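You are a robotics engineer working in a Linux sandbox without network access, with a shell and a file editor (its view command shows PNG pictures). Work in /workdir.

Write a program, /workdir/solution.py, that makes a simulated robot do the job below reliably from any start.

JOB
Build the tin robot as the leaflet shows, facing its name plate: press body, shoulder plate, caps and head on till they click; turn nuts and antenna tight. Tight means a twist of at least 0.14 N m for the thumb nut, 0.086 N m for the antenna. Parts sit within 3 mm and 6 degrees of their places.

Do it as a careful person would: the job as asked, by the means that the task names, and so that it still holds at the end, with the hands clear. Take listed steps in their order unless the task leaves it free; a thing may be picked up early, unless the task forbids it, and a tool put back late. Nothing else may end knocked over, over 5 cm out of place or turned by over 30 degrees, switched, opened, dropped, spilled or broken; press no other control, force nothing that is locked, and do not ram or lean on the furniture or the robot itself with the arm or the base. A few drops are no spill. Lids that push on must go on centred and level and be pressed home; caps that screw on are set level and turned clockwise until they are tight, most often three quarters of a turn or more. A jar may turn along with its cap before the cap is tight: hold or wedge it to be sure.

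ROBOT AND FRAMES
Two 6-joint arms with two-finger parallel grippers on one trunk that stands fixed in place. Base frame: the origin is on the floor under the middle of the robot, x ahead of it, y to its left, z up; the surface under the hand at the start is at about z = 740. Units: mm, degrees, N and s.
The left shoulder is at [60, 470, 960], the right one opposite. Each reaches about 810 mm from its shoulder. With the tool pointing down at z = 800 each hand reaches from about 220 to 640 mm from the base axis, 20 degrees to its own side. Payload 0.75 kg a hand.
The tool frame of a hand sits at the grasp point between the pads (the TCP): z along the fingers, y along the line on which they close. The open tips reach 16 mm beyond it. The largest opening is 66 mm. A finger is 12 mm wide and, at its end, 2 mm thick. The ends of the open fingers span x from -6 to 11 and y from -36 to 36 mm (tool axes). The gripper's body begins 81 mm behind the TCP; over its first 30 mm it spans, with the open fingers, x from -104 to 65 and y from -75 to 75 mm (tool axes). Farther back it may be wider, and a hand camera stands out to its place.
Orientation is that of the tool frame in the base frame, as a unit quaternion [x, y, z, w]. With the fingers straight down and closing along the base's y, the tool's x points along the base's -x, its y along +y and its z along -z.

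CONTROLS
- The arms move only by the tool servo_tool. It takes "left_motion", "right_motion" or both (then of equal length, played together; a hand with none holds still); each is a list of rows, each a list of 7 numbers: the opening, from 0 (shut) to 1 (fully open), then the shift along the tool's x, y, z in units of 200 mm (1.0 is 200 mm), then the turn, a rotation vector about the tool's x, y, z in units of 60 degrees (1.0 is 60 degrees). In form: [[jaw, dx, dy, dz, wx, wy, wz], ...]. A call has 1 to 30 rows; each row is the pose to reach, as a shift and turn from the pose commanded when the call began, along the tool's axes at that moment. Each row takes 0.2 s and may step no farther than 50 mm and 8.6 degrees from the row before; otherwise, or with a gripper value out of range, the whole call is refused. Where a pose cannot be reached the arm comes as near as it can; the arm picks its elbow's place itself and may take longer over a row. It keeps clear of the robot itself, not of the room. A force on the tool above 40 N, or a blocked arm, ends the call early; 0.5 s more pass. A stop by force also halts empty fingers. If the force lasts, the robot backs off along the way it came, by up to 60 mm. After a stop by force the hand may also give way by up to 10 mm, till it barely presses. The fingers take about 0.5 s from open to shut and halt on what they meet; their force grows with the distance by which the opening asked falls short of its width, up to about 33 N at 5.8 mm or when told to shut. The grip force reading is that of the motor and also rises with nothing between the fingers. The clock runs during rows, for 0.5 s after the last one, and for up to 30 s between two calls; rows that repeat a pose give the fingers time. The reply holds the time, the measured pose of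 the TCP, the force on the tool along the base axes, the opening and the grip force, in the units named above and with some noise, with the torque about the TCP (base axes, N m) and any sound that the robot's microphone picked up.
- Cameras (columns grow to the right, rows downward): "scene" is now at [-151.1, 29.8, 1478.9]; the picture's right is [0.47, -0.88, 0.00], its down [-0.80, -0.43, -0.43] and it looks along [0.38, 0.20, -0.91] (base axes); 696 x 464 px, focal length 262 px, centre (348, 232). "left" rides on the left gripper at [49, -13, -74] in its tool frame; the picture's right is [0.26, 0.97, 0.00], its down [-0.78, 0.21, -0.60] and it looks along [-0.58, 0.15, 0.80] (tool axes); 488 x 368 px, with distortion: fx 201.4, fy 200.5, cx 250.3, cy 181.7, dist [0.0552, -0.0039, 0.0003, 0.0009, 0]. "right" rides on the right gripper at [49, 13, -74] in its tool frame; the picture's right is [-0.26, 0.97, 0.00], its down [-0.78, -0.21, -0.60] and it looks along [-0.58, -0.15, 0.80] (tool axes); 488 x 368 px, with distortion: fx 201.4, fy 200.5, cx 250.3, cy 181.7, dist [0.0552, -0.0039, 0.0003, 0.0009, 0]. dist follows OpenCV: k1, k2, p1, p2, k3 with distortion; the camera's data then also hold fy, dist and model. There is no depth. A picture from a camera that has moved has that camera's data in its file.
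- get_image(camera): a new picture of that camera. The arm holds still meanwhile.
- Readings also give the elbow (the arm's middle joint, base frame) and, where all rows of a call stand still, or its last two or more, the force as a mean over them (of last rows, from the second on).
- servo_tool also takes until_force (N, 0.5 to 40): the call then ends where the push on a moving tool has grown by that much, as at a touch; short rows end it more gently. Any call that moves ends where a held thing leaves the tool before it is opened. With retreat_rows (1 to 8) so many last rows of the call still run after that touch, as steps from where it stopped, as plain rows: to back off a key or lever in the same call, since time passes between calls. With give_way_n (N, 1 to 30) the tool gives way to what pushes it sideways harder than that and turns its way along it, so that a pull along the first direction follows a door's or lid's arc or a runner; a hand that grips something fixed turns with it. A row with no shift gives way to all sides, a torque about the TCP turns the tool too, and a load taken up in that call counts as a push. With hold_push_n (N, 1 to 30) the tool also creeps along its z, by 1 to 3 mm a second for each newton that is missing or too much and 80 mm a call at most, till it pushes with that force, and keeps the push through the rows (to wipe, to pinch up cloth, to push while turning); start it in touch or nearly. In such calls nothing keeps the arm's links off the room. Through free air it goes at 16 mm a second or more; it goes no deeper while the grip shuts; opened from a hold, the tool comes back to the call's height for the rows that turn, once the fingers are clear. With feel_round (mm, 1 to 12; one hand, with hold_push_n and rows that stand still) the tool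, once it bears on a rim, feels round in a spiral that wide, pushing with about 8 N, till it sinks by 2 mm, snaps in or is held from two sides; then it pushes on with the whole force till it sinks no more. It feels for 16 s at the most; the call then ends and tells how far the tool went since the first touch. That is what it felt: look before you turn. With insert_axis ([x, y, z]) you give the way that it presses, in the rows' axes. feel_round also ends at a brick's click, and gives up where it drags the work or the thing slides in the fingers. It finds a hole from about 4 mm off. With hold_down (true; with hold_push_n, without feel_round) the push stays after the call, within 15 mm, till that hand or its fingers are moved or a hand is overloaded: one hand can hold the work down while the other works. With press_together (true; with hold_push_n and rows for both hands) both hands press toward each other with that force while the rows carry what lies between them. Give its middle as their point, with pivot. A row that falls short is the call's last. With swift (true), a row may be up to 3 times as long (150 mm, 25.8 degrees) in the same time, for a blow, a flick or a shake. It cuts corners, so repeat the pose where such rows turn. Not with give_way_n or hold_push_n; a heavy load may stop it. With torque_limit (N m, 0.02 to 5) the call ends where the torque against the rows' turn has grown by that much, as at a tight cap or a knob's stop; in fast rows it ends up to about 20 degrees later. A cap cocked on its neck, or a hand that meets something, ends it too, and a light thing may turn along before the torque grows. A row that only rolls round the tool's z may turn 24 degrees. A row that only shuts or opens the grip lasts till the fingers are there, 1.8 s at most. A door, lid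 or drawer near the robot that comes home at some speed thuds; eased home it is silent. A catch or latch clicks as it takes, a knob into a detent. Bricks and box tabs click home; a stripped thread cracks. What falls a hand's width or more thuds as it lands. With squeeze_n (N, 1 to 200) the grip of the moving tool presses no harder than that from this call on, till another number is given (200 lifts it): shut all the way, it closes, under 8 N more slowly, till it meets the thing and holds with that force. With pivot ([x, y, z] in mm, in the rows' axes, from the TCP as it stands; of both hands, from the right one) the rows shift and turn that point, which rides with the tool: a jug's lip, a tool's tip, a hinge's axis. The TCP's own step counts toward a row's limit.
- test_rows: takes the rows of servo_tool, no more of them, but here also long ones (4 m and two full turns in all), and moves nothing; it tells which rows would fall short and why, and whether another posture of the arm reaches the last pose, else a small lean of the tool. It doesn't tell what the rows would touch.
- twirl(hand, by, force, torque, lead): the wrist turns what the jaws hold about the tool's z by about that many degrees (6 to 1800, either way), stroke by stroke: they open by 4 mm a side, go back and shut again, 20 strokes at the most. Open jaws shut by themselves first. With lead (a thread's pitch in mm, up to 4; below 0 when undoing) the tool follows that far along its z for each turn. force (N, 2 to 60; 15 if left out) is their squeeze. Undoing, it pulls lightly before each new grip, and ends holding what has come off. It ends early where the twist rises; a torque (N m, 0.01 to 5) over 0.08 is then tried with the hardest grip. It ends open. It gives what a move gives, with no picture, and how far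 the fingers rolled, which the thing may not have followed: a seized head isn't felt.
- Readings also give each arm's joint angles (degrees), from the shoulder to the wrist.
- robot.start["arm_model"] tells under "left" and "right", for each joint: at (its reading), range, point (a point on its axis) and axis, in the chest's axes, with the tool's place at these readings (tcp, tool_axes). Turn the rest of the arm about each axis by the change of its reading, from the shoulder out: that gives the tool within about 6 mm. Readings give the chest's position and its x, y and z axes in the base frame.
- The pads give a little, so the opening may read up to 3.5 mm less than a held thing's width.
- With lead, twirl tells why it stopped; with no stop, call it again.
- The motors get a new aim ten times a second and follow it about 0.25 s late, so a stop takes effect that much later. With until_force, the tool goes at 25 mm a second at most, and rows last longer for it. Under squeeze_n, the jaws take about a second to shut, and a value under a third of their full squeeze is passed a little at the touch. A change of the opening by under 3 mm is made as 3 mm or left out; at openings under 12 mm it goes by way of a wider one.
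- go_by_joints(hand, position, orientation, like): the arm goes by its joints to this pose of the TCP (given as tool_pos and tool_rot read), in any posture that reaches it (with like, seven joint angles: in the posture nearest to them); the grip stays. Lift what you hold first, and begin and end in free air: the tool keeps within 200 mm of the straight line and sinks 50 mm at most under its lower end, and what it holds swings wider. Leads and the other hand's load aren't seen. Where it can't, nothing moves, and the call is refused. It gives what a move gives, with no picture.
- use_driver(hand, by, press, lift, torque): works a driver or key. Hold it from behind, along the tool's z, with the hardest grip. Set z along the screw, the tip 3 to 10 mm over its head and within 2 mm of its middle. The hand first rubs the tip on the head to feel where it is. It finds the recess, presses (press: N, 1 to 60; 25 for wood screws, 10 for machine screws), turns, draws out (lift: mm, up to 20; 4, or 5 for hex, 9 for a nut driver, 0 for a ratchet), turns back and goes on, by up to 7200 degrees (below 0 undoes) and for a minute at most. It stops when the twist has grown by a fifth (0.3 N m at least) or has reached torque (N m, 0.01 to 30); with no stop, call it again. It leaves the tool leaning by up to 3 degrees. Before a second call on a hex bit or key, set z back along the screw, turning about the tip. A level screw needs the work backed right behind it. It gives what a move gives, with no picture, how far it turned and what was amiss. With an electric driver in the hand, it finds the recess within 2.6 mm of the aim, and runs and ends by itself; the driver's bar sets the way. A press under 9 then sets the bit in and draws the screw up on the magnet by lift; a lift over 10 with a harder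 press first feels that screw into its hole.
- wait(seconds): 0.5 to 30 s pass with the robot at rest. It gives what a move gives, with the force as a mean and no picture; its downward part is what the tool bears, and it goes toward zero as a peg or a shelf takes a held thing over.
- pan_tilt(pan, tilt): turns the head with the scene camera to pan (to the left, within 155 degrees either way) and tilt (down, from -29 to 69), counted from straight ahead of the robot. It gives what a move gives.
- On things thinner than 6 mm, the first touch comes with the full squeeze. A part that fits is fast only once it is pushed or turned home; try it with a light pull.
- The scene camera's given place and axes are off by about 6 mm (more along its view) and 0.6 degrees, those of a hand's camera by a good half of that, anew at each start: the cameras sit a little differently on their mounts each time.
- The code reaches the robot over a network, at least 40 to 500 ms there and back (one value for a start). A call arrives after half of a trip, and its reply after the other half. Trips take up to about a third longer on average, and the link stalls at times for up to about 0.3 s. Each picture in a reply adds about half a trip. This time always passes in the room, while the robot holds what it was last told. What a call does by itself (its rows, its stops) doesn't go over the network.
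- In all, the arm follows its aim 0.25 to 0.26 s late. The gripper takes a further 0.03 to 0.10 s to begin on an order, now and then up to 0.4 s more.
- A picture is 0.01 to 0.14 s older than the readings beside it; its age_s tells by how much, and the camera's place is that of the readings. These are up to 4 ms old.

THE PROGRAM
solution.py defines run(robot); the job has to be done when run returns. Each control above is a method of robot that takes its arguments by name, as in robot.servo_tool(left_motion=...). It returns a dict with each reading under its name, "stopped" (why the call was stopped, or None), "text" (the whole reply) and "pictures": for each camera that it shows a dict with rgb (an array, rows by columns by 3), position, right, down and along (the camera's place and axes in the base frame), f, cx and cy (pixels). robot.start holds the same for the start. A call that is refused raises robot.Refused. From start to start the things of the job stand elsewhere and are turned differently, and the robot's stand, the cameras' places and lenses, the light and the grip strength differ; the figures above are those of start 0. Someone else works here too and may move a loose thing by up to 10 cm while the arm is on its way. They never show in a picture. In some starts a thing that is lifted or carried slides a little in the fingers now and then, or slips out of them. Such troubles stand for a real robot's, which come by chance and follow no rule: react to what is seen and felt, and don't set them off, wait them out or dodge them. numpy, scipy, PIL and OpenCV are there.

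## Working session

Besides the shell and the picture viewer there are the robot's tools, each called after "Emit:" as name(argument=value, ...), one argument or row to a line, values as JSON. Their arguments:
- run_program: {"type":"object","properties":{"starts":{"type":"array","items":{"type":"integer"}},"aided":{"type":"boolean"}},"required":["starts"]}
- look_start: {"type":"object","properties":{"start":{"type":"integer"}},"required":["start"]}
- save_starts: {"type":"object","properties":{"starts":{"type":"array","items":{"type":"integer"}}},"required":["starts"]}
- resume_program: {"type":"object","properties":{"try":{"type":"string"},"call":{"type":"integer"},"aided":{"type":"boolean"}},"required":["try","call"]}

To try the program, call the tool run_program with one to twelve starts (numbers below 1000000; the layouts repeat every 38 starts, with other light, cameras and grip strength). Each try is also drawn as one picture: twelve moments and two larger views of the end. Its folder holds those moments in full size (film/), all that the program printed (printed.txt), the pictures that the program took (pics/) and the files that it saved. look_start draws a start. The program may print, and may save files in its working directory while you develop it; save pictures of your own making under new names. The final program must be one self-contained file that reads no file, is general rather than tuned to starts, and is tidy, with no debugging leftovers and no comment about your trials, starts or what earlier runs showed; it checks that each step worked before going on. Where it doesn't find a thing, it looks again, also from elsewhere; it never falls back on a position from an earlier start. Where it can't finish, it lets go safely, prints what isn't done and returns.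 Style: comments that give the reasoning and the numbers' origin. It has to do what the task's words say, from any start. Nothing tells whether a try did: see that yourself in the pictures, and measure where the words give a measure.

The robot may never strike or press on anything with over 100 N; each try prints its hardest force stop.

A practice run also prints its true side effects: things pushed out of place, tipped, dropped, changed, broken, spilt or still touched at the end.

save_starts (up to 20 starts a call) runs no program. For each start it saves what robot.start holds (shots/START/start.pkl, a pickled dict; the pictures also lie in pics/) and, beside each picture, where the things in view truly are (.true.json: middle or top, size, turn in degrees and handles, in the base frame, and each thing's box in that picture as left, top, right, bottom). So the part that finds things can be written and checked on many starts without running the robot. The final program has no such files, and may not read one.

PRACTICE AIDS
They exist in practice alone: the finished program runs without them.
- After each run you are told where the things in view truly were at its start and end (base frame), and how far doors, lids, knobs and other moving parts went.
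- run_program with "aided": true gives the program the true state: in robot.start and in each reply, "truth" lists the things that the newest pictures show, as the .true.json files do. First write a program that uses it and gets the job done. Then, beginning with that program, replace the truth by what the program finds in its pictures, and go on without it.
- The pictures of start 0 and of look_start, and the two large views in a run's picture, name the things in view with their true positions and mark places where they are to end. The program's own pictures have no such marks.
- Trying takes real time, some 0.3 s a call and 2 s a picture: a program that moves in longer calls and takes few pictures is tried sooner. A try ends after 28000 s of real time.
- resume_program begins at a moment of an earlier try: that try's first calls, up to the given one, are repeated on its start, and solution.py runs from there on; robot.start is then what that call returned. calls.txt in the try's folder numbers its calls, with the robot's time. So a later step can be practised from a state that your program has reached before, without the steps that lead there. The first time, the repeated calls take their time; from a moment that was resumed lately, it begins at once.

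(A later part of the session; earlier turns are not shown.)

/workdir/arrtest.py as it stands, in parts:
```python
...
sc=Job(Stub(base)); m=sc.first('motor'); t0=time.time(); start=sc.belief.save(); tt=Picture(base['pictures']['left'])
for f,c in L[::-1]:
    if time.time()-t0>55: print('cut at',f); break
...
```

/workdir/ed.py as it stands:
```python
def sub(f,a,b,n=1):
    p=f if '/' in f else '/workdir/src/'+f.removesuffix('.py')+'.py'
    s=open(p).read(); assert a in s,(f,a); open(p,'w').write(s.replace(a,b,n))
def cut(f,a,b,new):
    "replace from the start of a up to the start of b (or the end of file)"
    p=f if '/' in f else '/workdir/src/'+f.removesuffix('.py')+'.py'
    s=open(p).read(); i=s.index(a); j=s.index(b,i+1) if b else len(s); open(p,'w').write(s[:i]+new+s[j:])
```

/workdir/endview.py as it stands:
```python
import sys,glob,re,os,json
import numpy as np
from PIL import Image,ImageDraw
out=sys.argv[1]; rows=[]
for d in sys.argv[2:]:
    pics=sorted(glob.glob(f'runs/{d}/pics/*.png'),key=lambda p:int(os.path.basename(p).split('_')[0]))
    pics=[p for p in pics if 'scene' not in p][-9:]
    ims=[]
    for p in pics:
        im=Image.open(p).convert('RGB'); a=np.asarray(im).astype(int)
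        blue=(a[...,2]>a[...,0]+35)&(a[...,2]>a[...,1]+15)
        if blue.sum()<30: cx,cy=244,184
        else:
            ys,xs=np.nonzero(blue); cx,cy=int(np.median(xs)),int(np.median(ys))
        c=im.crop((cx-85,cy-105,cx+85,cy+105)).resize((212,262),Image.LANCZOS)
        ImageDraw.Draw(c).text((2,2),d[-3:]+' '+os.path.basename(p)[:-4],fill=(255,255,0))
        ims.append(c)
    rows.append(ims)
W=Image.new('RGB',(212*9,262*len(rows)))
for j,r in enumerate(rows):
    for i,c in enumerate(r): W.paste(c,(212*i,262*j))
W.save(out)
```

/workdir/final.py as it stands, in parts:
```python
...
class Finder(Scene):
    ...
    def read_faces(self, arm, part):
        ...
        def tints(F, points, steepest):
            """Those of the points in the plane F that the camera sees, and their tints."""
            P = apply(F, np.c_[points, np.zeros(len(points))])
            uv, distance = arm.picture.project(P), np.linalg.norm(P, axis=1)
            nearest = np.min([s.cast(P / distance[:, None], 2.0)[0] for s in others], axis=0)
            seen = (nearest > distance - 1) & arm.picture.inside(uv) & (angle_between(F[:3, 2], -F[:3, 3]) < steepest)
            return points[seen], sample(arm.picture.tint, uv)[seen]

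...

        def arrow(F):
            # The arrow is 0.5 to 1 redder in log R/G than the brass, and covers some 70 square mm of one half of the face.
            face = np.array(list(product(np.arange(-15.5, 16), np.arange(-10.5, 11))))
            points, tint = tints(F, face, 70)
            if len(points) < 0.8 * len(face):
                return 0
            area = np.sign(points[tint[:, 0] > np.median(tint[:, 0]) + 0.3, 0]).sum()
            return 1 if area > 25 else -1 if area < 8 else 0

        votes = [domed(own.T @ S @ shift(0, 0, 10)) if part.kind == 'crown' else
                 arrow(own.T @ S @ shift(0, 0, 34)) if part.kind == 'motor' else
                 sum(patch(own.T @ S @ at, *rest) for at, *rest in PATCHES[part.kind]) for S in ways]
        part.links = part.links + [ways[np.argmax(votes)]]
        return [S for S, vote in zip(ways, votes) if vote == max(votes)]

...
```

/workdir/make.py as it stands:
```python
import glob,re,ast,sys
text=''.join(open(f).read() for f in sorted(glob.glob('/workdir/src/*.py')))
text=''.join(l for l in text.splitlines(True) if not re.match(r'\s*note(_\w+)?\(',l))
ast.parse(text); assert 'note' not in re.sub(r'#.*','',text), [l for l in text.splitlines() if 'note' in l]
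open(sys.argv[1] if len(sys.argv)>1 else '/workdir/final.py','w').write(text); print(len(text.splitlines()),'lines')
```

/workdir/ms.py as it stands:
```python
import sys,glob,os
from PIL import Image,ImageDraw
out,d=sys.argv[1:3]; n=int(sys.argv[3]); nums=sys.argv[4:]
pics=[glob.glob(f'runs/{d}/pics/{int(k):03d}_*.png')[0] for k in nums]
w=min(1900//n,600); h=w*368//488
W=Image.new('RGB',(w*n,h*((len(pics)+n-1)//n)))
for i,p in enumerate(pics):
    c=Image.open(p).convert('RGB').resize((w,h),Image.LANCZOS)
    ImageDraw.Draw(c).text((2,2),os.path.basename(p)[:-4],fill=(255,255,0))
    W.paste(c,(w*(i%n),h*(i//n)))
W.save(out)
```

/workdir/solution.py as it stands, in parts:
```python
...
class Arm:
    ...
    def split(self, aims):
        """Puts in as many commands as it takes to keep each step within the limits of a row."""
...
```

View /workdir/runs/094_start7002/ov_0484l.jpg

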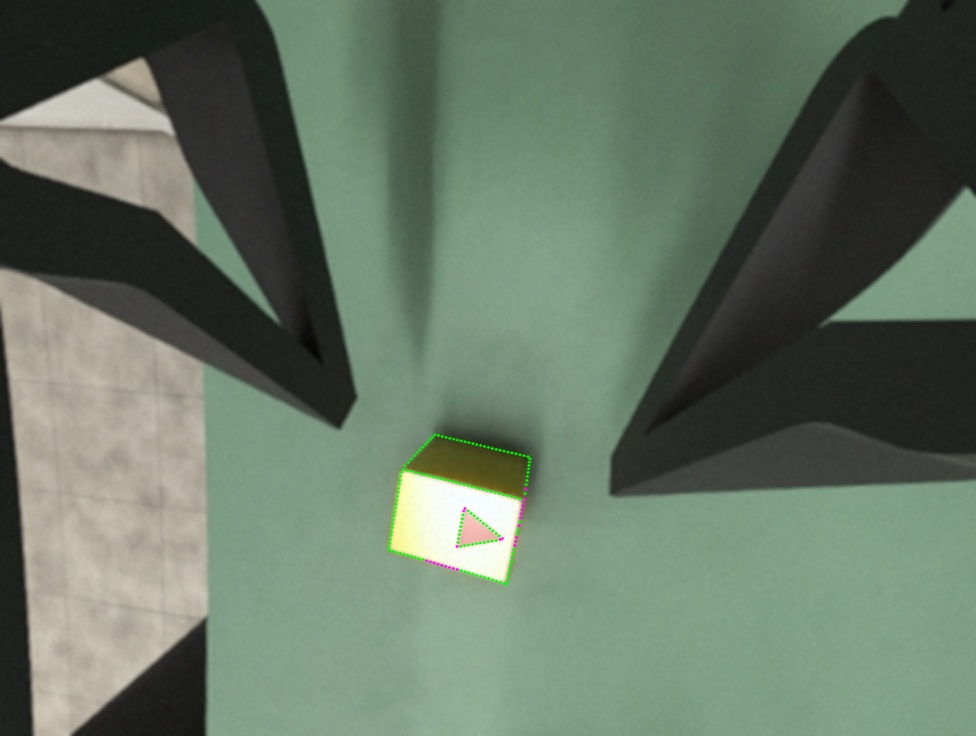

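```bash
cd /workdir && python - <<'E'
from ed import *
cut('g_find',"        def arrow(F):","        votes = [domed",'''        def arrow(F):
            # The arrow is 0.5 to 1 redder in log R/G than the brass, and covers some 70 square mm of one half of the face.
            # A lamp's glare can wash it out, so a face that shows none proves nothing.
            face = np.array(list(product(np.arange(-15.5, 16), np.arange(-10.5, 11))))
            points, tint = tints(F, face, 70)
            if len(points) < 0.8 * len(face):
                return 0
            red = points[tint[:, 0] > np.median(tint[:, 0]) + 0.3]
            return int(np.sign(red[:, 0]).sum() > 25)

''')
E
python make.py && cp final.py solution.py && cp final.py fallback7.py && cp -r src src_bak20
sed -i 's/^for f,c in L\[::-1\]:/for f,c in [x for x in L if os.path.exists(x[0]) and os.path.exists(x[0][:-4]+".json")]:/' arrtest.py; for k in 0 1; do timeout 15 python arrtest.py $k 2>&1 | tail -4; done; python -c "import solution; print('ok')"; diff fallback6.py solution.py | grep -c '^[<>]'; stat -c '%y %n' runs/094_start7002/out.txt runs/094_start7002/ov_0484l.jpg
```

```text
3309 lines
ok
28
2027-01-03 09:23:12.029597533 +0000 runs/094_start7002/out.txt
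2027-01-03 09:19:25.590079700 +0000 runs/094_start7002/ov_0484l.jpg
```

```bash
cd /workdir && for r in 080 081 082 089 092 093; do echo $r $(ls -d runs/${r}_* | wc -l) $(stat -c '%y' runs/${r}_*/solution.py | sort | head -1 | cut -c6-19) $(stat -c '%y' runs/${r}_*/* runs/${r}_* | sort | tail -1 | cut -c6-19) $(for d in runs/${r}_*; do tail -1 $d/calls.txt | cut -d' ' -f1; done | sort -n | tail -1); done; stat -c '%y %n' ev08*.png ev09*.png runs/09[23]_start2[45]1/printed.txt runs/089_start230/printed.txt | cut -c6-19,36-
```

```text
080 6 01-02 23:58:05 01-03 10:23:23 1141
081 6 01-03 00:39:44 01-03 10:23:23 1059
082 8 01-03 01:25:12 01-03 10:23:41 1334
089 12 01-03 03:36:35 01-03 10:23:51 1192
092 12 01-03 06:54:56 01-03 10:24:40 1183
093 12 01-03 08:06:26 01-03 10:25:10 1169
01-03 00:36:42 ev080.png
01-03 01:24:19 ev081.png
01-03 02:23:11 ev082.png
01-03 05:23:47 ev089.png
01-03 05:23:55 ev089a.png
01-03 05:23:57 ev089b.png
01-03 07:45:05 ev092a.png
01-03 07:45:07 ev092b.png
01-03 08:50:27 ev093a.png
01-03 08:50:28 ev093b.png
01-03 07:37:45 runs/092_start241/printed.txt
01-03 07:35:13 runs/092_start251/printed.txt
01-03 04:24:00 runs/089_start230/printed.txt
```

Emit:
run_program(
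  starts=[263,264,265,266,267,268,269,270,271,272],
)

```text
start 263: the program ran to its end; ended at 1644 s after 994 calls; force stops 0; side effects: none; picture: runs/095_start263/film.png
truly, at the start (base frame, mm): robot stand middle [464.0, 150.0, 790.0], turned -90.0 degrees; robot foot middle [439.0, 296.0, 748.0], turned 33.0 degrees; robot leg middle [470.0, -54.0, 763.0], turned -127.0 degrees; robot foot middle [508.0, 569.0, 748.0], turned 73.0 degrees; robot leg middle [274.0, 422.0, 763.0], turned -110.0 degrees; hip plate middle [336.0, 300.0, 745.0], turned -88.0 degrees; spring motor middle [584.0, 433.0, 757.0], turned 102.0 degrees; chest panel middle [508.0, 482.0, 761.0], turned -91.0 degrees; winding key middle [507.0, 408.0, 763.0], turned -91.0 degrees; robot arm middle [256.0, -262.0, 748.0], turned 36.0 degrees; robot arm middle [420.0, -307.0, 748.0], turned -14.0 degrees; neck ring middle [337.0, 11.0, 745.0], turned -90.0 degrees; crown disc middle [589.0, 135.0, 745.0], turned 62.0 degrees; thumb nut middle [390.0, 42.0, 747.0], turned 77.0 degrees; thumb nut middle [655.0, 413.0, 747.0], turned -171.0 degrees; robot body middle [576.0, 259.0, 768.0], turned 40.0 degrees
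truly, at the end (base frame, mm): robot stand middle [419.0, 178.0, 790.0], turned -60.0 degrees; robot foot middle [403.0, 195.0, 764.0], turned -61.0 degrees; robot leg middle [435.0, 162.0, 795.0], turned -144.0 degrees; robot foot middle [425.0, 156.0, 764.0], turned -60.0 degrees; robot leg middle [414.0, 200.0, 795.0], turned 156.0 degrees; hip plate middle [425.0, 181.0, 823.0], turned -61.0 degrees; chest panel middle [406.0, 171.0, 869.0], turned -61.0 degrees; winding key middle [446.0, 152.0, 869.0], turned -61.0 degrees; robot arm middle [371.0, 208.0, 909.0], turned -60.0 degrees; robot arm middle [420.0, 120.0, 909.0], turned -61.0 degrees; neck ring middle [425.0, 180.0, 906.0], turned -134.0 degrees; crown disc middle [425.0, 180.0, 955.0], turned 26.0 degrees; robot body middle [425.0, 181.0, 859.0], turned -61.0 degrees; shoulder plate middle [425.0, 181.0, 907.0], turned 119.0 degrees; shoulder cap middle [449.0, 136.0, 925.0], turned -161.0 degrees; shoulder cap middle [400.0, 225.0, 925.0], turned 138.0 degrees
The robot is built.

start 264: the program ran to its end; ended at 1876 s after 1002 calls; force stops 0; side effects: none; picture: runs/095_start264/film.png
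truly, at the start (base frame, mm): robot stand middle [462.0, 215.0, 790.0], turned 62.0 degrees; robot foot middle [280.0, 366.0, 748.0], turned 151.0 degrees; robot leg middle [340.0, 14.0, 763.0], turned -98.0 degrees; robot foot middle [740.0, 418.0, 748.0], turned 8.0 degrees; robot leg middle [372.0, 332.0, 763.0], turned 70.0 degrees; hip plate middle [319.0, 168.0, 745.0], turned -175.0 degrees; spring motor middle [424.0, 469.0, 757.0], turned -19.0 degrees; chest panel middle [578.0, 337.0, 761.0], turned -82.0 degrees; winding key middle [589.0, 264.0, 763.0], turned -82.0 degrees; robot arm middle [385.0, -109.0, 748.0], turned 44.0 degrees; robot arm middle [336.0, -250.0, 748.0], turned -62.0 degrees; neck ring middle [340.0, 81.0, 745.0], turned 60.0 degrees; crown disc middle [532.0, -56.0, 745.0], turned -139.0 degrees; thumb nut middle [566.0, 422.0, 747.0], turned -145.0 degrees; thumb nut middle [594.0, 173.0, 747.0], turned 66.0 degrees; robot body middle [512.0, 592.0, 768.0], turned 89.0 degrees
truly, at the end (base frame, mm): robot stand middle [410.0, 223.0, 790.0], turned 41.0 degrees; robot foot middle [397.0, 204.0, 764.0], turned 41.0 degrees; robot leg middle [423.0, 241.0, 795.0], turned -133.0 degrees; robot foot middle [430.0, 232.0, 764.0], turned 41.0 degrees; robot leg middle [389.0, 212.0, 795.0], turned -6.0 degrees; hip plate middle [406.0, 227.0, 823.0], turned -139.0 degrees; winding key middle [430.0, 253.0, 869.0], turned 40.0 degrees; robot arm middle [389.0, 168.0, 909.0], turned 41.0 degrees; robot arm middle [467.0, 234.0, 909.0], turned 41.0 degrees; neck ring middle [406.0, 227.0, 906.0], turned 54.0 degrees; crown disc middle [406.0, 227.0, 954.0], turned -158.0 degrees; robot body middle [406.0, 227.0, 859.0], turned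 41.0 degrees; shoulder plate middle [406.0, 227.0, 907.0], turned 41.0 degrees; shoulder cap middle [367.0, 193.0, 925.0], turned -76.0 degrees; shoulder cap middle [445.0, 260.0, 925.0], turned 130.0 degrees; robot head middle [406.0, 227.0, 939.0], turned 42.0 degrees
Trouble: the fingers shut to 0.0 mm on the leg.
The robot is built.

start 265: the program ran to its end; ended at 1528 s after 927 calls; force stops 0; side effects: none; picture: runs/095_start265/film.png
truly, at the start (base frame, mm): robot stand middle [461.0, 229.0, 790.0], turned -164.0 degrees; robot foot middle [267.0, 122.0, 748.0], turned 137.0 degrees; robot leg middle [371.0, 443.0, 763.0], turned -91.0 degrees; robot foot middle [484.0, 564.0, 748.0], turned -7.0 degrees; robot leg middle [349.0, 266.0, 763.0], turned 73.0 degrees; hip plate middle [304.0, 452.0, 745.0], turned 79.0 degrees; spring motor middle [310.0, 319.0, 757.0], turned -92.0 degrees; chest panel middle [457.0, 465.0, 761.0], turned -85.0 degrees; winding key middle [463.0, 391.0, 763.0], turned -85.0 degrees; robot arm middle [522.0, -147.0, 748.0], turned -133.0 degrees; robot arm middle [516.0, -257.0, 748.0], turned -11.0 degrees; neck ring middle [423.0, -194.0, 745.0], turned 96.0 degrees; crown disc middle [622.0, -55.0, 745.0], turned -161.0 degrees; thumb nut middle [462.0, 31.0, 747.0], turned 113.0 degrees; thumb nut middle [435.0, 99.0, 747.0], turned 48.0 degrees; robot body middle [521.0, 664.0, 768.0], turned -17.0 degrees
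truly, at the end (base frame, mm): robot stand middle [459.0, 231.0, 790.0], turned -165.0 degrees; robot foot middle [479.0, 242.0, 764.0], turned -165.0 degrees; robot leg middle [482.0, 231.0, 795.0], turned -58.0 degrees; robot foot middle [436.0, 231.0, 764.0], turned -165.0 degrees; robot leg middle [440.0, 220.0, 795.0], turned -7.0 degrees; hip plate middle [461.0, 225.0, 823.0], turned 15.0 degrees; chest panel middle [456.0, 247.0, 869.0], turned -166.0 degrees; winding key middle [427.0, 213.0, 869.0], turned -166.0 degrees; robot arm middle [502.0, 270.0, 909.0], turned -166.0 degrees; robot arm middle [403.0, 246.0, 909.0], turned -167.0 degrees; neck ring middle [460.0, 225.0, 906.0], turned 66.0 degrees; crown disc middle [460.0, 226.0, 955.0], turned -93.0 degrees; robot body middle [461.0, 225.0, 859.0], turned -166.0 degrees; shoulder plate middle [461.0, 225.0, 907.0], turned -166.0 degrees; shoulder cap middle [411.0, 213.0, 925.0], turned 11.0 degrees; robot head middle [460.0, 226.0, 940.0], turned -165.0 degrees
The robot is built.

start 266: the program ran to its end; ended at 1754 s after 960 calls; force stops 0; side effects: none; picture: runs/095_start266/film.png
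truly, at the start (base frame, mm): robot stand middle [496.0, 127.0, 790.0], turned 49.0 degrees; robot foot middle [300.0, 320.0, 748.0], turned -51.0 degrees; robot leg middle [343.0, 3.0, 763.0], turned -14.0 degrees; robot foot middle [555.0, 260.0, 748.0], turned -166.0 degrees; robot leg middle [470.0, 261.0, 763.0], turned 135.0 degrees; hip plate middle [373.0, 565.0, 745.0], turned 111.0 degrees; spring motor middle [377.0, 466.0, 757.0], turned 111.0 degrees; chest panel middle [578.0, 450.0, 761.0], turned -87.0 degrees; winding key middle [582.0, 376.0, 763.0], turned -87.0 degrees; robot arm middle [412.0, -134.0, 748.0], turned 71.0 degrees; robot arm middle [283.0, -153.0, 748.0], turned 163.0 degrees; neck ring middle [313.0, -52.0, 745.0], turned -49.0 degrees; crown disc middle [562.0, -118.0, 745.0], turned 82.0 degrees; thumb nut middle [575.0, 559.0, 747.0], turned -66.0 degrees; thumb nut middle [534.0, 606.0, 747.0], turned 100.0 degrees; robot body middle [456.0, 381.0, 768.0], turned 177.0 degrees
truly, at the end (base frame, mm): robot stand middle [389.0, 207.0, 790.0], turned -8.0 degrees; robot foot middle [367.0, 204.0, 764.0], turned -8.0 degrees; robot leg middle [412.0, 209.0, 795.0], turned 80.0 degrees; robot foot middle [410.0, 198.0, 764.0], turned -8.0 degrees; robot leg middle [368.0, 216.0, 795.0], turned 167.0 degrees; hip plate middle [390.0, 212.0, 823.0], turned 172.0 degrees; chest panel middle [386.0, 191.0, 869.0], turned -8.0 degrees; winding key middle [426.0, 211.0, 869.0], turned -8.0 degrees; robot arm middle [435.0, 172.0, 909.0], turned -9.0 degrees; robot arm middle [335.0, 186.0, 909.0], turned -8.0 degrees; neck ring middle [390.0, 212.0, 906.0], turned -88.0 degrees; crown disc middle [390.0, 213.0, 955.0], turned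 90.0 degrees; robot body middle [389.0, 212.0, 859.0], turned -8.0 degrees; shoulder plate middle [389.0, 212.0, 907.0], turned 172.0 degrees; shoulder cap middle [440.0, 205.0, 925.0], turned 170.0 degrees; shoulder cap middle [339.0, 220.0, 925.0], turned 115.0 degrees
The robot is built.

start 267: the program ran to its end; ended at 1794 s after 991 calls; force stops 0; side effects: none; picture: runs/095_start267/film.png
truly, at the start (base frame, mm): robot stand middle [489.0, 116.0, 790.0], turned -177.0 degrees; robot foot middle [393.0, 305.0, 748.0], turned -141.0 degrees; robot leg middle [586.0, 477.0, 763.0], turned -105.0 degrees; robot foot middle [474.0, 220.0, 748.0], turned 0.0 degrees; robot leg middle [605.0, 87.0, 763.0], turned 138.0 degrees; hip plate middle [367.0, 602.0, 745.0], turned 95.0 degrees; spring motor middle [568.0, 559.0, 757.0], turned -65.0 degrees; chest panel middle [642.0, 342.0, 761.0], turned -81.0 degrees; winding key middle [654.0, 269.0, 763.0], turned -81.0 degrees; robot arm middle [515.0, -204.0, 748.0], turned 7.0 degrees; robot arm middle [432.0, -275.0, 748.0], turned -129.0 degrees; neck ring middle [303.0, 112.0, 745.0], turned -15.0 degrees; crown disc middle [695.0, -226.0, 745.0], turned -131.0 degrees; thumb nut middle [359.0, 518.0, 747.0], turned 39.0 degrees; thumb nut middle [635.0, 161.0, 747.0], turned 78.0 degrees; robot body middle [392.0, 399.0, 768.0], turned 173.0 degrees
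truly, at the end (base frame, mm): robot stand middle [436.0, 171.0, 790.0], turned 140.0 degrees; robot foot middle [457.0, 161.0, 764.0], turned 140.0 degrees; robot leg middle [449.0, 152.0, 795.0], turned 164.0 degrees; robot foot middle [423.0, 189.0, 764.0], turned 140.0 degrees; robot leg middle [416.0, 181.0, 795.0], turned 120.0 degrees; hip plate middle [433.0, 166.0, 823.0], turned -40.0 degrees; winding key middle [402.0, 186.0, 869.0], turned 140.0 degrees; robot arm middle [494.0, 159.0, 909.0], turned 140.0 degrees; robot arm middle [415.0, 225.0, 909.0], turned 140.0 degrees; neck ring middle [433.0, 166.0, 906.0], turned -51.0 degrees; crown disc middle [434.0, 166.0, 955.0], turned -138.0 degrees; robot body middle [433.0, 166.0, 859.0], turned 140.0 degrees; shoulder plate middle [433.0, 166.0, 907.0], turned 140.0 degrees; shoulder cap middle [472.0, 134.0, 925.0], turned 29.0 degrees; shoulder cap middle [394.0, 199.0, 925.0], turned 129.0 degrees; robot head middle [433.0, 166.0, 940.0], turned 142.0 degrees
The robot is built.

start 268: the program ran to its end; ended at 1881 s after 1067 calls; force stops 0; side effects: none; picture: runs/095_start268/film.png
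truly, at the start (base frame, mm): robot stand middle [475.0, 29.0, 790.0], turned -95.0 degrees; robot foot middle [521.0, 264.0, 748.0], turned -156.0 degrees; robot leg middle [671.0, 47.0, 763.0], turned -9.0 degrees; robot foot middle [592.0, 347.0, 748.0], turned -48.0 degrees; robot leg middle [516.0, 180.0, 763.0], turned -92.0 degrees; hip plate middle [430.0, 351.0, 745.0], turned -161.0 degrees; spring motor middle [699.0, 303.0, 757.0], turned 168.0 degrees; chest panel middle [604.0, 251.0, 761.0], turned -82.0 degrees; winding key middle [615.0, 177.0, 763.0], turned -82.0 degrees; robot arm middle [568.0, -372.0, 748.0], turned 58.0 degrees; robot arm middle [396.0, -356.0, 748.0], turned -167.0 degrees; neck ring middle [363.0, 76.0, 745.0], turned -170.0 degrees; crown disc middle [485.0, -180.0, 745.0], turned -145.0 degrees; thumb nut middle [605.0, -55.0, 747.0], turned -95.0 degrees; thumb nut middle [333.0, 11.0, 747.0], turned -154.0 degrees; robot body middle [598.0, 529.0, 768.0], turned 73.0 degrees
truly, at the end (base frame, mm): robot stand middle [370.0, 220.0, 790.0], turned -50.0 degrees; robot foot middle [352.0, 233.0, 764.0], turned -50.0 degrees; robot leg middle [388.0, 206.0, 795.0], turned 35.0 degrees; robot foot middle [379.0, 199.0, 764.0], turned -50.0 degrees; robot leg middle [361.0, 240.0, 795.0], turned -146.0 degrees; hip plate middle [374.0, 223.0, 823.0], turned 130.0 degrees; chest panel middle [357.0, 209.0, 869.0], turned -50.0 degrees; winding key middle [400.0, 198.0, 869.0], turned -51.0 degrees; robot arm middle [381.0, 162.0, 909.0], turned -51.0 degrees; robot arm middle [316.0, 241.0, 909.0], turned -51.0 degrees; neck ring middle [374.0, 223.0, 906.0], turned 140.0 degrees; crown disc middle [374.0, 223.0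, 955.0], turned -166.0 degrees; robot body middle [374.0, 223.0, 859.0], turned -50.0 degrees; shoulder plate middle [374.0, 223.0, 907.0], turned 130.0 degrees; shoulder cap middle [342.0, 262.0, 925.0], turned 83.0 degrees; shoulder cap middle [407.0, 184.0, 925.0], turned -72.0 degrees
The robot is built.

start 269: the program ran to its end; ended at 1718 s after 986 calls; force stops 0; side effects: none; picture: runs/095_start269/film.png
truly, at the start (base frame, mm): robot stand middle [559.0, 45.0, 790.0], turned -39.0 degrees; robot foot middle [455.0, -97.0, 748.0], turned 44.0 degrees; robot leg middle [441.0, 79.0, 763.0], turned 130.0 degrees; robot foot middle [338.0, 103.0, 748.0], turned 16.0 degrees; robot leg middle [421.0, 24.0, 763.0], turned 74.0 degrees; hip plate middle [340.0, 282.0, 745.0], turned 147.0 degrees; spring motor middle [444.0, 322.0, 757.0], turned 92.0 degrees; chest panel middle [596.0, 330.0, 761.0], turned -71.0 degrees; winding key middle [620.0, 260.0, 763.0], turned -71.0 degrees; robot arm middle [432.0, -406.0, 748.0], turned 162.0 degrees; robot arm middle [354.0, -268.0, 748.0], turned 71.0 degrees; neck ring middle [615.0, -71.0, 745.0], turned 76.0 degrees; crown disc middle [593.0, -230.0, 745.0], turned -167.0 degrees; thumb nut middle [478.0, 447.0, 747.0], turned 61.0 degrees; thumb nut middle [485.0, 395.0, 747.0], turned 124.0 degrees; robot body middle [470.0, 216.0, 768.0], turned -51.0 degrees
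truly, at the end (base frame, mm): robot stand middle [399.0, 224.0, 790.0], turned -32.0 degrees; robot foot middle [415.0, 207.0, 764.0], turned -32.0 degrees; robot leg middle [384.0, 240.0, 795.0], turned 97.0 degrees; robot foot middle [377.0, 231.0, 764.0], turned -33.0 degrees; robot leg middle [421.0, 217.0, 795.0], turned 37.0 degrees; hip plate middle [402.0, 229.0, 823.0], turned 148.0 degrees; chest panel middle [390.0, 210.0, 869.0], turned -32.0 degrees; winding key middle [434.0, 212.0, 869.0], turned -32.0 degrees; robot arm middle [428.0, 173.0, 909.0], turned -32.0 degrees; robot arm middle [342.0, 227.0, 909.0], turned -32.0 degrees; neck ring middle [403.0, 228.0, 906.0], turned 57.0 degrees; crown disc middle [402.0, 229.0, 954.0], turned -125.0 degrees; robot body middle [402.0, 229.0, 859.0], turned -32.0 degrees; shoulder plate middle [402.0, 229.0, 907.0], turned 148.0 degrees; shoulder cap middle [446.0, 202.0, 925.0], turned 68.0 degrees; shoulder cap middle [359.0, 255.0, 925.0], turned 109.0 degrees
The robot is built.

start 270: the program ran to its end; ended at 2204 s after 1208 calls; force stops 0; side effects: none; picture: runs/095_start270/film.png
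truly, at the start (base frame, mm): robot stand middle [473.0, 48.0, 790.0], turned 89.0 degrees; robot foot middle [609.0, 535.0, 748.0], turned 17.0 degrees; robot leg middle [460.0, 176.0, 763.0], turned -55.0 degrees; robot foot middle [472.0, 274.0, 748.0], turned 100.0 degrees; robot leg middle [596.0, 176.0, 763.0], turned -75.0 degrees; hip plate middle [346.0, 111.0, 745.0], turned -47.0 degrees; spring motor middle [315.0, 293.0, 757.0], turned 157.0 degrees; chest panel middle [631.0, 401.0, 761.0], turned -84.0 degrees; winding key middle [639.0, 328.0, 763.0], turned -84.0 degrees; robot arm middle [423.0, -224.0, 748.0], turned -83.0 degrees; robot arm middle [579.0, 4.0, 748.0], turned -1.0 degrees; neck ring middle [418.0, -162.0, 745.0], turned -12.0 degrees; crown disc middle [647.0, 157.0, 745.0], turned -103.0 degrees; thumb nut middle [406.0, 301.0, 747.0], turned 54.0 degrees; thumb nut middle [534.0, 212.0, 747.0], turned -36.0 degrees; robot body middle [440.0, 504.0, 768.0], turned 105.0 degrees
truly, at the end (base frame, mm): robot stand middle [411.0, 196.0, 790.0], turned 99.0 degrees; robot foot middle [414.0, 219.0, 764.0], turned 99.0 degrees; robot leg middle [409.0, 173.0, 795.0], turned -133.0 degrees; robot foot middle [421.0, 175.0, 764.0], turned 99.0 degrees; robot leg middle [402.0, 217.0, 795.0], turned -120.0 degrees; hip plate middle [405.0, 195.0, 823.0], turned -81.0 degrees; winding key middle [397.0, 230.0, 869.0], turned 98.0 degrees; robot arm middle [429.0, 254.0, 909.0], turned 105.0 degrees; robot arm middle [447.0, 151.0, 909.0], turned 100.0 degrees; neck ring middle [406.0, 195.0, 906.0], turned -30.0 degrees; crown disc middle [405.0, 195.0, 955.0], turned 176.0 degrees; robot body middle [405.0, 195.0, 859.0],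 turned 99.0 degrees; shoulder plate middle [405.0, 195.0, 907.0], turned 99.0 degrees; shoulder cap middle [413.0, 145.0, 925.0], turned 70.0 degrees; shoulder cap middle [397.0, 246.0, 925.0], turned 149.0 degrees; robot head middle [405.0, 196.0, 940.0], turned 101.0 degrees
Trouble: the left arm was stopped: stopped in row 11 (left hand): the held thing left the tool; the commanded pose is now the measured one.
Trouble: the left arm was stopped: stopped in row 29 (left hand): the held thing left the tool; the commanded pose is now the measured one.
Trouble: the left arm was stopped: stopped in row 5 (left hand): the held thing left the tool; the commanded pose is now the measured one.
The arm is not clearly seen in its place, but it is nowhere else.
The robot is built.

start 271: the program ran to its end; ended at 2583 s after 1250 calls; force stops 2, the hardest at 45 N; side effects: none; picture: runs/095_start271/film.png
truly, at the start (base frame, mm): robot stand middle [554.0, -3.0, 790.0], turned -87.0 degrees; robot foot middle [449.0, 143.0, 748.0], turned 31.0 degrees; robot leg middle [277.0, 373.0, 763.0], turned -76.0 degrees; robot foot middle [281.0, 33.0, 748.0], turned -23.0 degrees; robot leg middle [399.0, 252.0, 763.0], turned 23.0 degrees; hip plate middle [561.0, 499.0, 745.0], turned 175.0 degrees; spring motor middle [324.0, 527.0, 757.0], turned -101.0 degrees; chest panel middle [534.0, 355.0, 761.0], turned -57.0 degrees; winding key middle [574.0, 293.0, 763.0], turned -57.0 degrees; robot arm middle [478.0, -164.0, 748.0], turned 76.0 degrees; robot arm middle [537.0, -374.0, 748.0], turned 86.0 degrees; neck ring middle [301.0, 146.0, 745.0], turned -54.0 degrees; crown disc middle [459.0, -34.0, 745.0], turned 108.0 degrees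; thumb nut middle [326.0, 251.0, 747.0], turned -15.0 degrees; thumb nut middle [454.0, 254.0, 747.0], turned 131.0 degrees; robot body middle [397.0, 374.0, 768.0], turned -154.0 degrees
truly, at the end (base frame, mm): robot stand middle [402.0, 233.0, 790.0], turned -37.0 degrees; robot foot middle [382.0, 242.0, 764.0], turned -38.0 degrees; robot leg middle [389.0, 251.0, 795.0], turned -126.0 degrees; robot foot middle [416.0, 216.0, 764.0], turned -37.0 degrees; robot leg middle [423.0, 225.0, 795.0], turned 46.0 degrees; hip plate middle [406.0, 238.0, 823.0], turned 143.0 degrees; spring motor middle [324.0, 527.0, 757.0], turned -101.0 degrees; chest panel middle [534.0, 355.0, 761.0], turned -57.0 degrees; winding key middle [574.0, 293.0, 763.0], turned -57.0 degrees; robot arm middle [478.0, -164.0, 748.0], turned 76.0 degrees; robot arm middle [537.0, -374.0, 748.0], turned 86.0 degrees; neck ring middle [301.0, 146.0, 745.0], turned -54.0 degrees; crown disc middle [304.0, -36.0, 745.0], turned 128.0 degrees; thumb nut middle [388.0, 251.0, 836.0], turned -16.0 degrees; robot body middle [397.0, 374.0, 768.0], turned -154.0 degrees; shoulder plate middle [348.0, -38.0, 760.0], turned -97.0 degrees
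Trouble: the nut is not where it was.
Trouble: the right arm was stopped: stopped in row 5 (right hand): the force on the tool passed its limit at 45 N (the readings are from after the stop); the commanded pose is now the measured one.
Trouble: the nut is not where it was.
Trouble: the nut is not where it was.
Trouble: the nut is not where it was.
Trouble: the nut can not be set down as it is held.
Trouble: the nut is not where it was.
Trouble: the nut is not where it was.
Trouble: the nut is not where it was.
Trouble: no hand can get at the nut.
Trouble: the nut can not be set down as it is held.
Trouble: the nut is not where it was.
Trouble: the right arm was stopped: stopped in row 5 (right hand): the force on the tool passed its limit at 41 N (the readings are from after the stop); the commanded pose is now the measured one.
Trouble: the nut is not where it was.
Trouble: the right arm was stopped: right hand out of reach, approached as far as the arm can.
Giving up, as it failed 15 times over. Not done: nut, body, motor, key, panel, shoulder, arm, arm, cap, cap, ring, head, crown, antenna.
Trouble: the right arm was stopped: right hand out of reach, approached as far as the arm can.

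start 272: the program ran to its end; ended at 1838 s after 1050 calls; force stops 0; side effects: none; picture: runs/095_start272/film.png
truly, at the start (base frame, mm): robot stand middle [497.0, 39.0, 790.0], turned -14.0 degrees; robot foot middle [288.0, 76.0, 748.0], turned -140.0 degrees; robot leg middle [481.0, -138.0, 763.0], turned 105.0 degrees; robot foot middle [400.0, 242.0, 748.0], turned -11.0 degrees; robot leg middle [545.0, 145.0, 763.0], turned 8.0 degrees; hip plate middle [317.0, 176.0, 745.0], turned -2.0 degrees; spring motor middle [354.0, 379.0, 757.0], turned 75.0 degrees; chest panel middle [506.0, 322.0, 761.0], turned -91.0 degrees; winding key middle [505.0, 248.0, 763.0], turned -91.0 degrees; robot arm middle [445.0, -400.0, 748.0], turned 38.0 degrees; robot arm middle [305.0, -427.0, 748.0], turned 85.0 degrees; neck ring middle [279.0, -259.0, 745.0], turned -38.0 degrees; crown disc middle [334.0, -250.0, 745.0], turned -85.0 degrees; thumb nut middle [359.0, 317.0, 747.0], turned 159.0 degrees; thumb nut middle [285.0, -80.0, 747.0], turned -19.0 degrees; robot body middle [686.0, 312.0, 768.0], turned 159.0 degrees
truly, at the end (base frame, mm): robot stand middle [344.0, 207.0, 790.0], turned -28.0 degrees; robot foot middle [361.0, 191.0, 764.0], turned -28.0 degrees; robot leg middle [367.0, 201.0, 795.0], turned 128.0 degrees; robot foot middle [322.0, 212.0, 764.0], turned -28.0 degrees; robot leg middle [328.0, 222.0, 795.0], turned -6.0 degrees; hip plate middle [347.0, 212.0, 823.0], turned -28.0 degrees; chest panel middle [336.0, 194.0, 869.0], turned -28.0 degrees; winding key middle [380.0, 198.0, 869.0], turned -29.0 degrees; robot arm middle [376.0, 158.0, 909.0], turned -28.0 degrees; robot arm middle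 [286.0, 206.0, 909.0], turned -28.0 degrees; neck ring middle [347.0, 211.0, 906.0], turned -5.0 degrees; crown disc middle [347.0, 212.0, 955.0], turned -51.0 degrees; robot body middle [347.0, 212.0, 859.0], turned -28.0 degrees; shoulder plate middle [347.0, 212.0, 907.0], turned -28.0 degrees; shoulder cap middle [302.0, 236.0, 925.0], turned -47.0 degrees; shoulder cap middle [392.0, 188.0, 925.0], turned 77.0 degrees
The robot is built.
```

```bash
cd /workdir; cmp solution.py fallback7.py && cmp solution.py runs/095_start263/solution.py && echo same; timeout 40 python endview.py ev095.png runs/095_start26[3-9] runs/095_start270 runs/095_start272 | tail -2; python - <<'E'
import glob,os,math
def nums(r): return sorted(int(os.path.basename(f).split('_')[0]) for f in glob.glob(f'runs/{r}/pics/*.png') if 'scene' not in f)
n=nums('095_start270')[-20:]; os.system('python ms.py m1.png 095_start270 5 '+' '.join(map(str,n)))
n=nums('095_start271'); n=n[int(.3*len(n)):]; n=n[::max(len(n)//25,1)][:25]; os.system('python ms.py m2.png 095_start271 5 '+' '.join(map(str,n)))
for cap,arm in (((397,246),(429,254)),((413,145),(447,151))):
    a=math.radians(9); e=(cap[0]+33.9*math.cos(a),cap[1]+33.9*math.sin(a)); print('arm middle off by',round(math.dist(e,arm),1))
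E
```

```text
same
arm middle off by 3.1
arm middle off by 0.9
```

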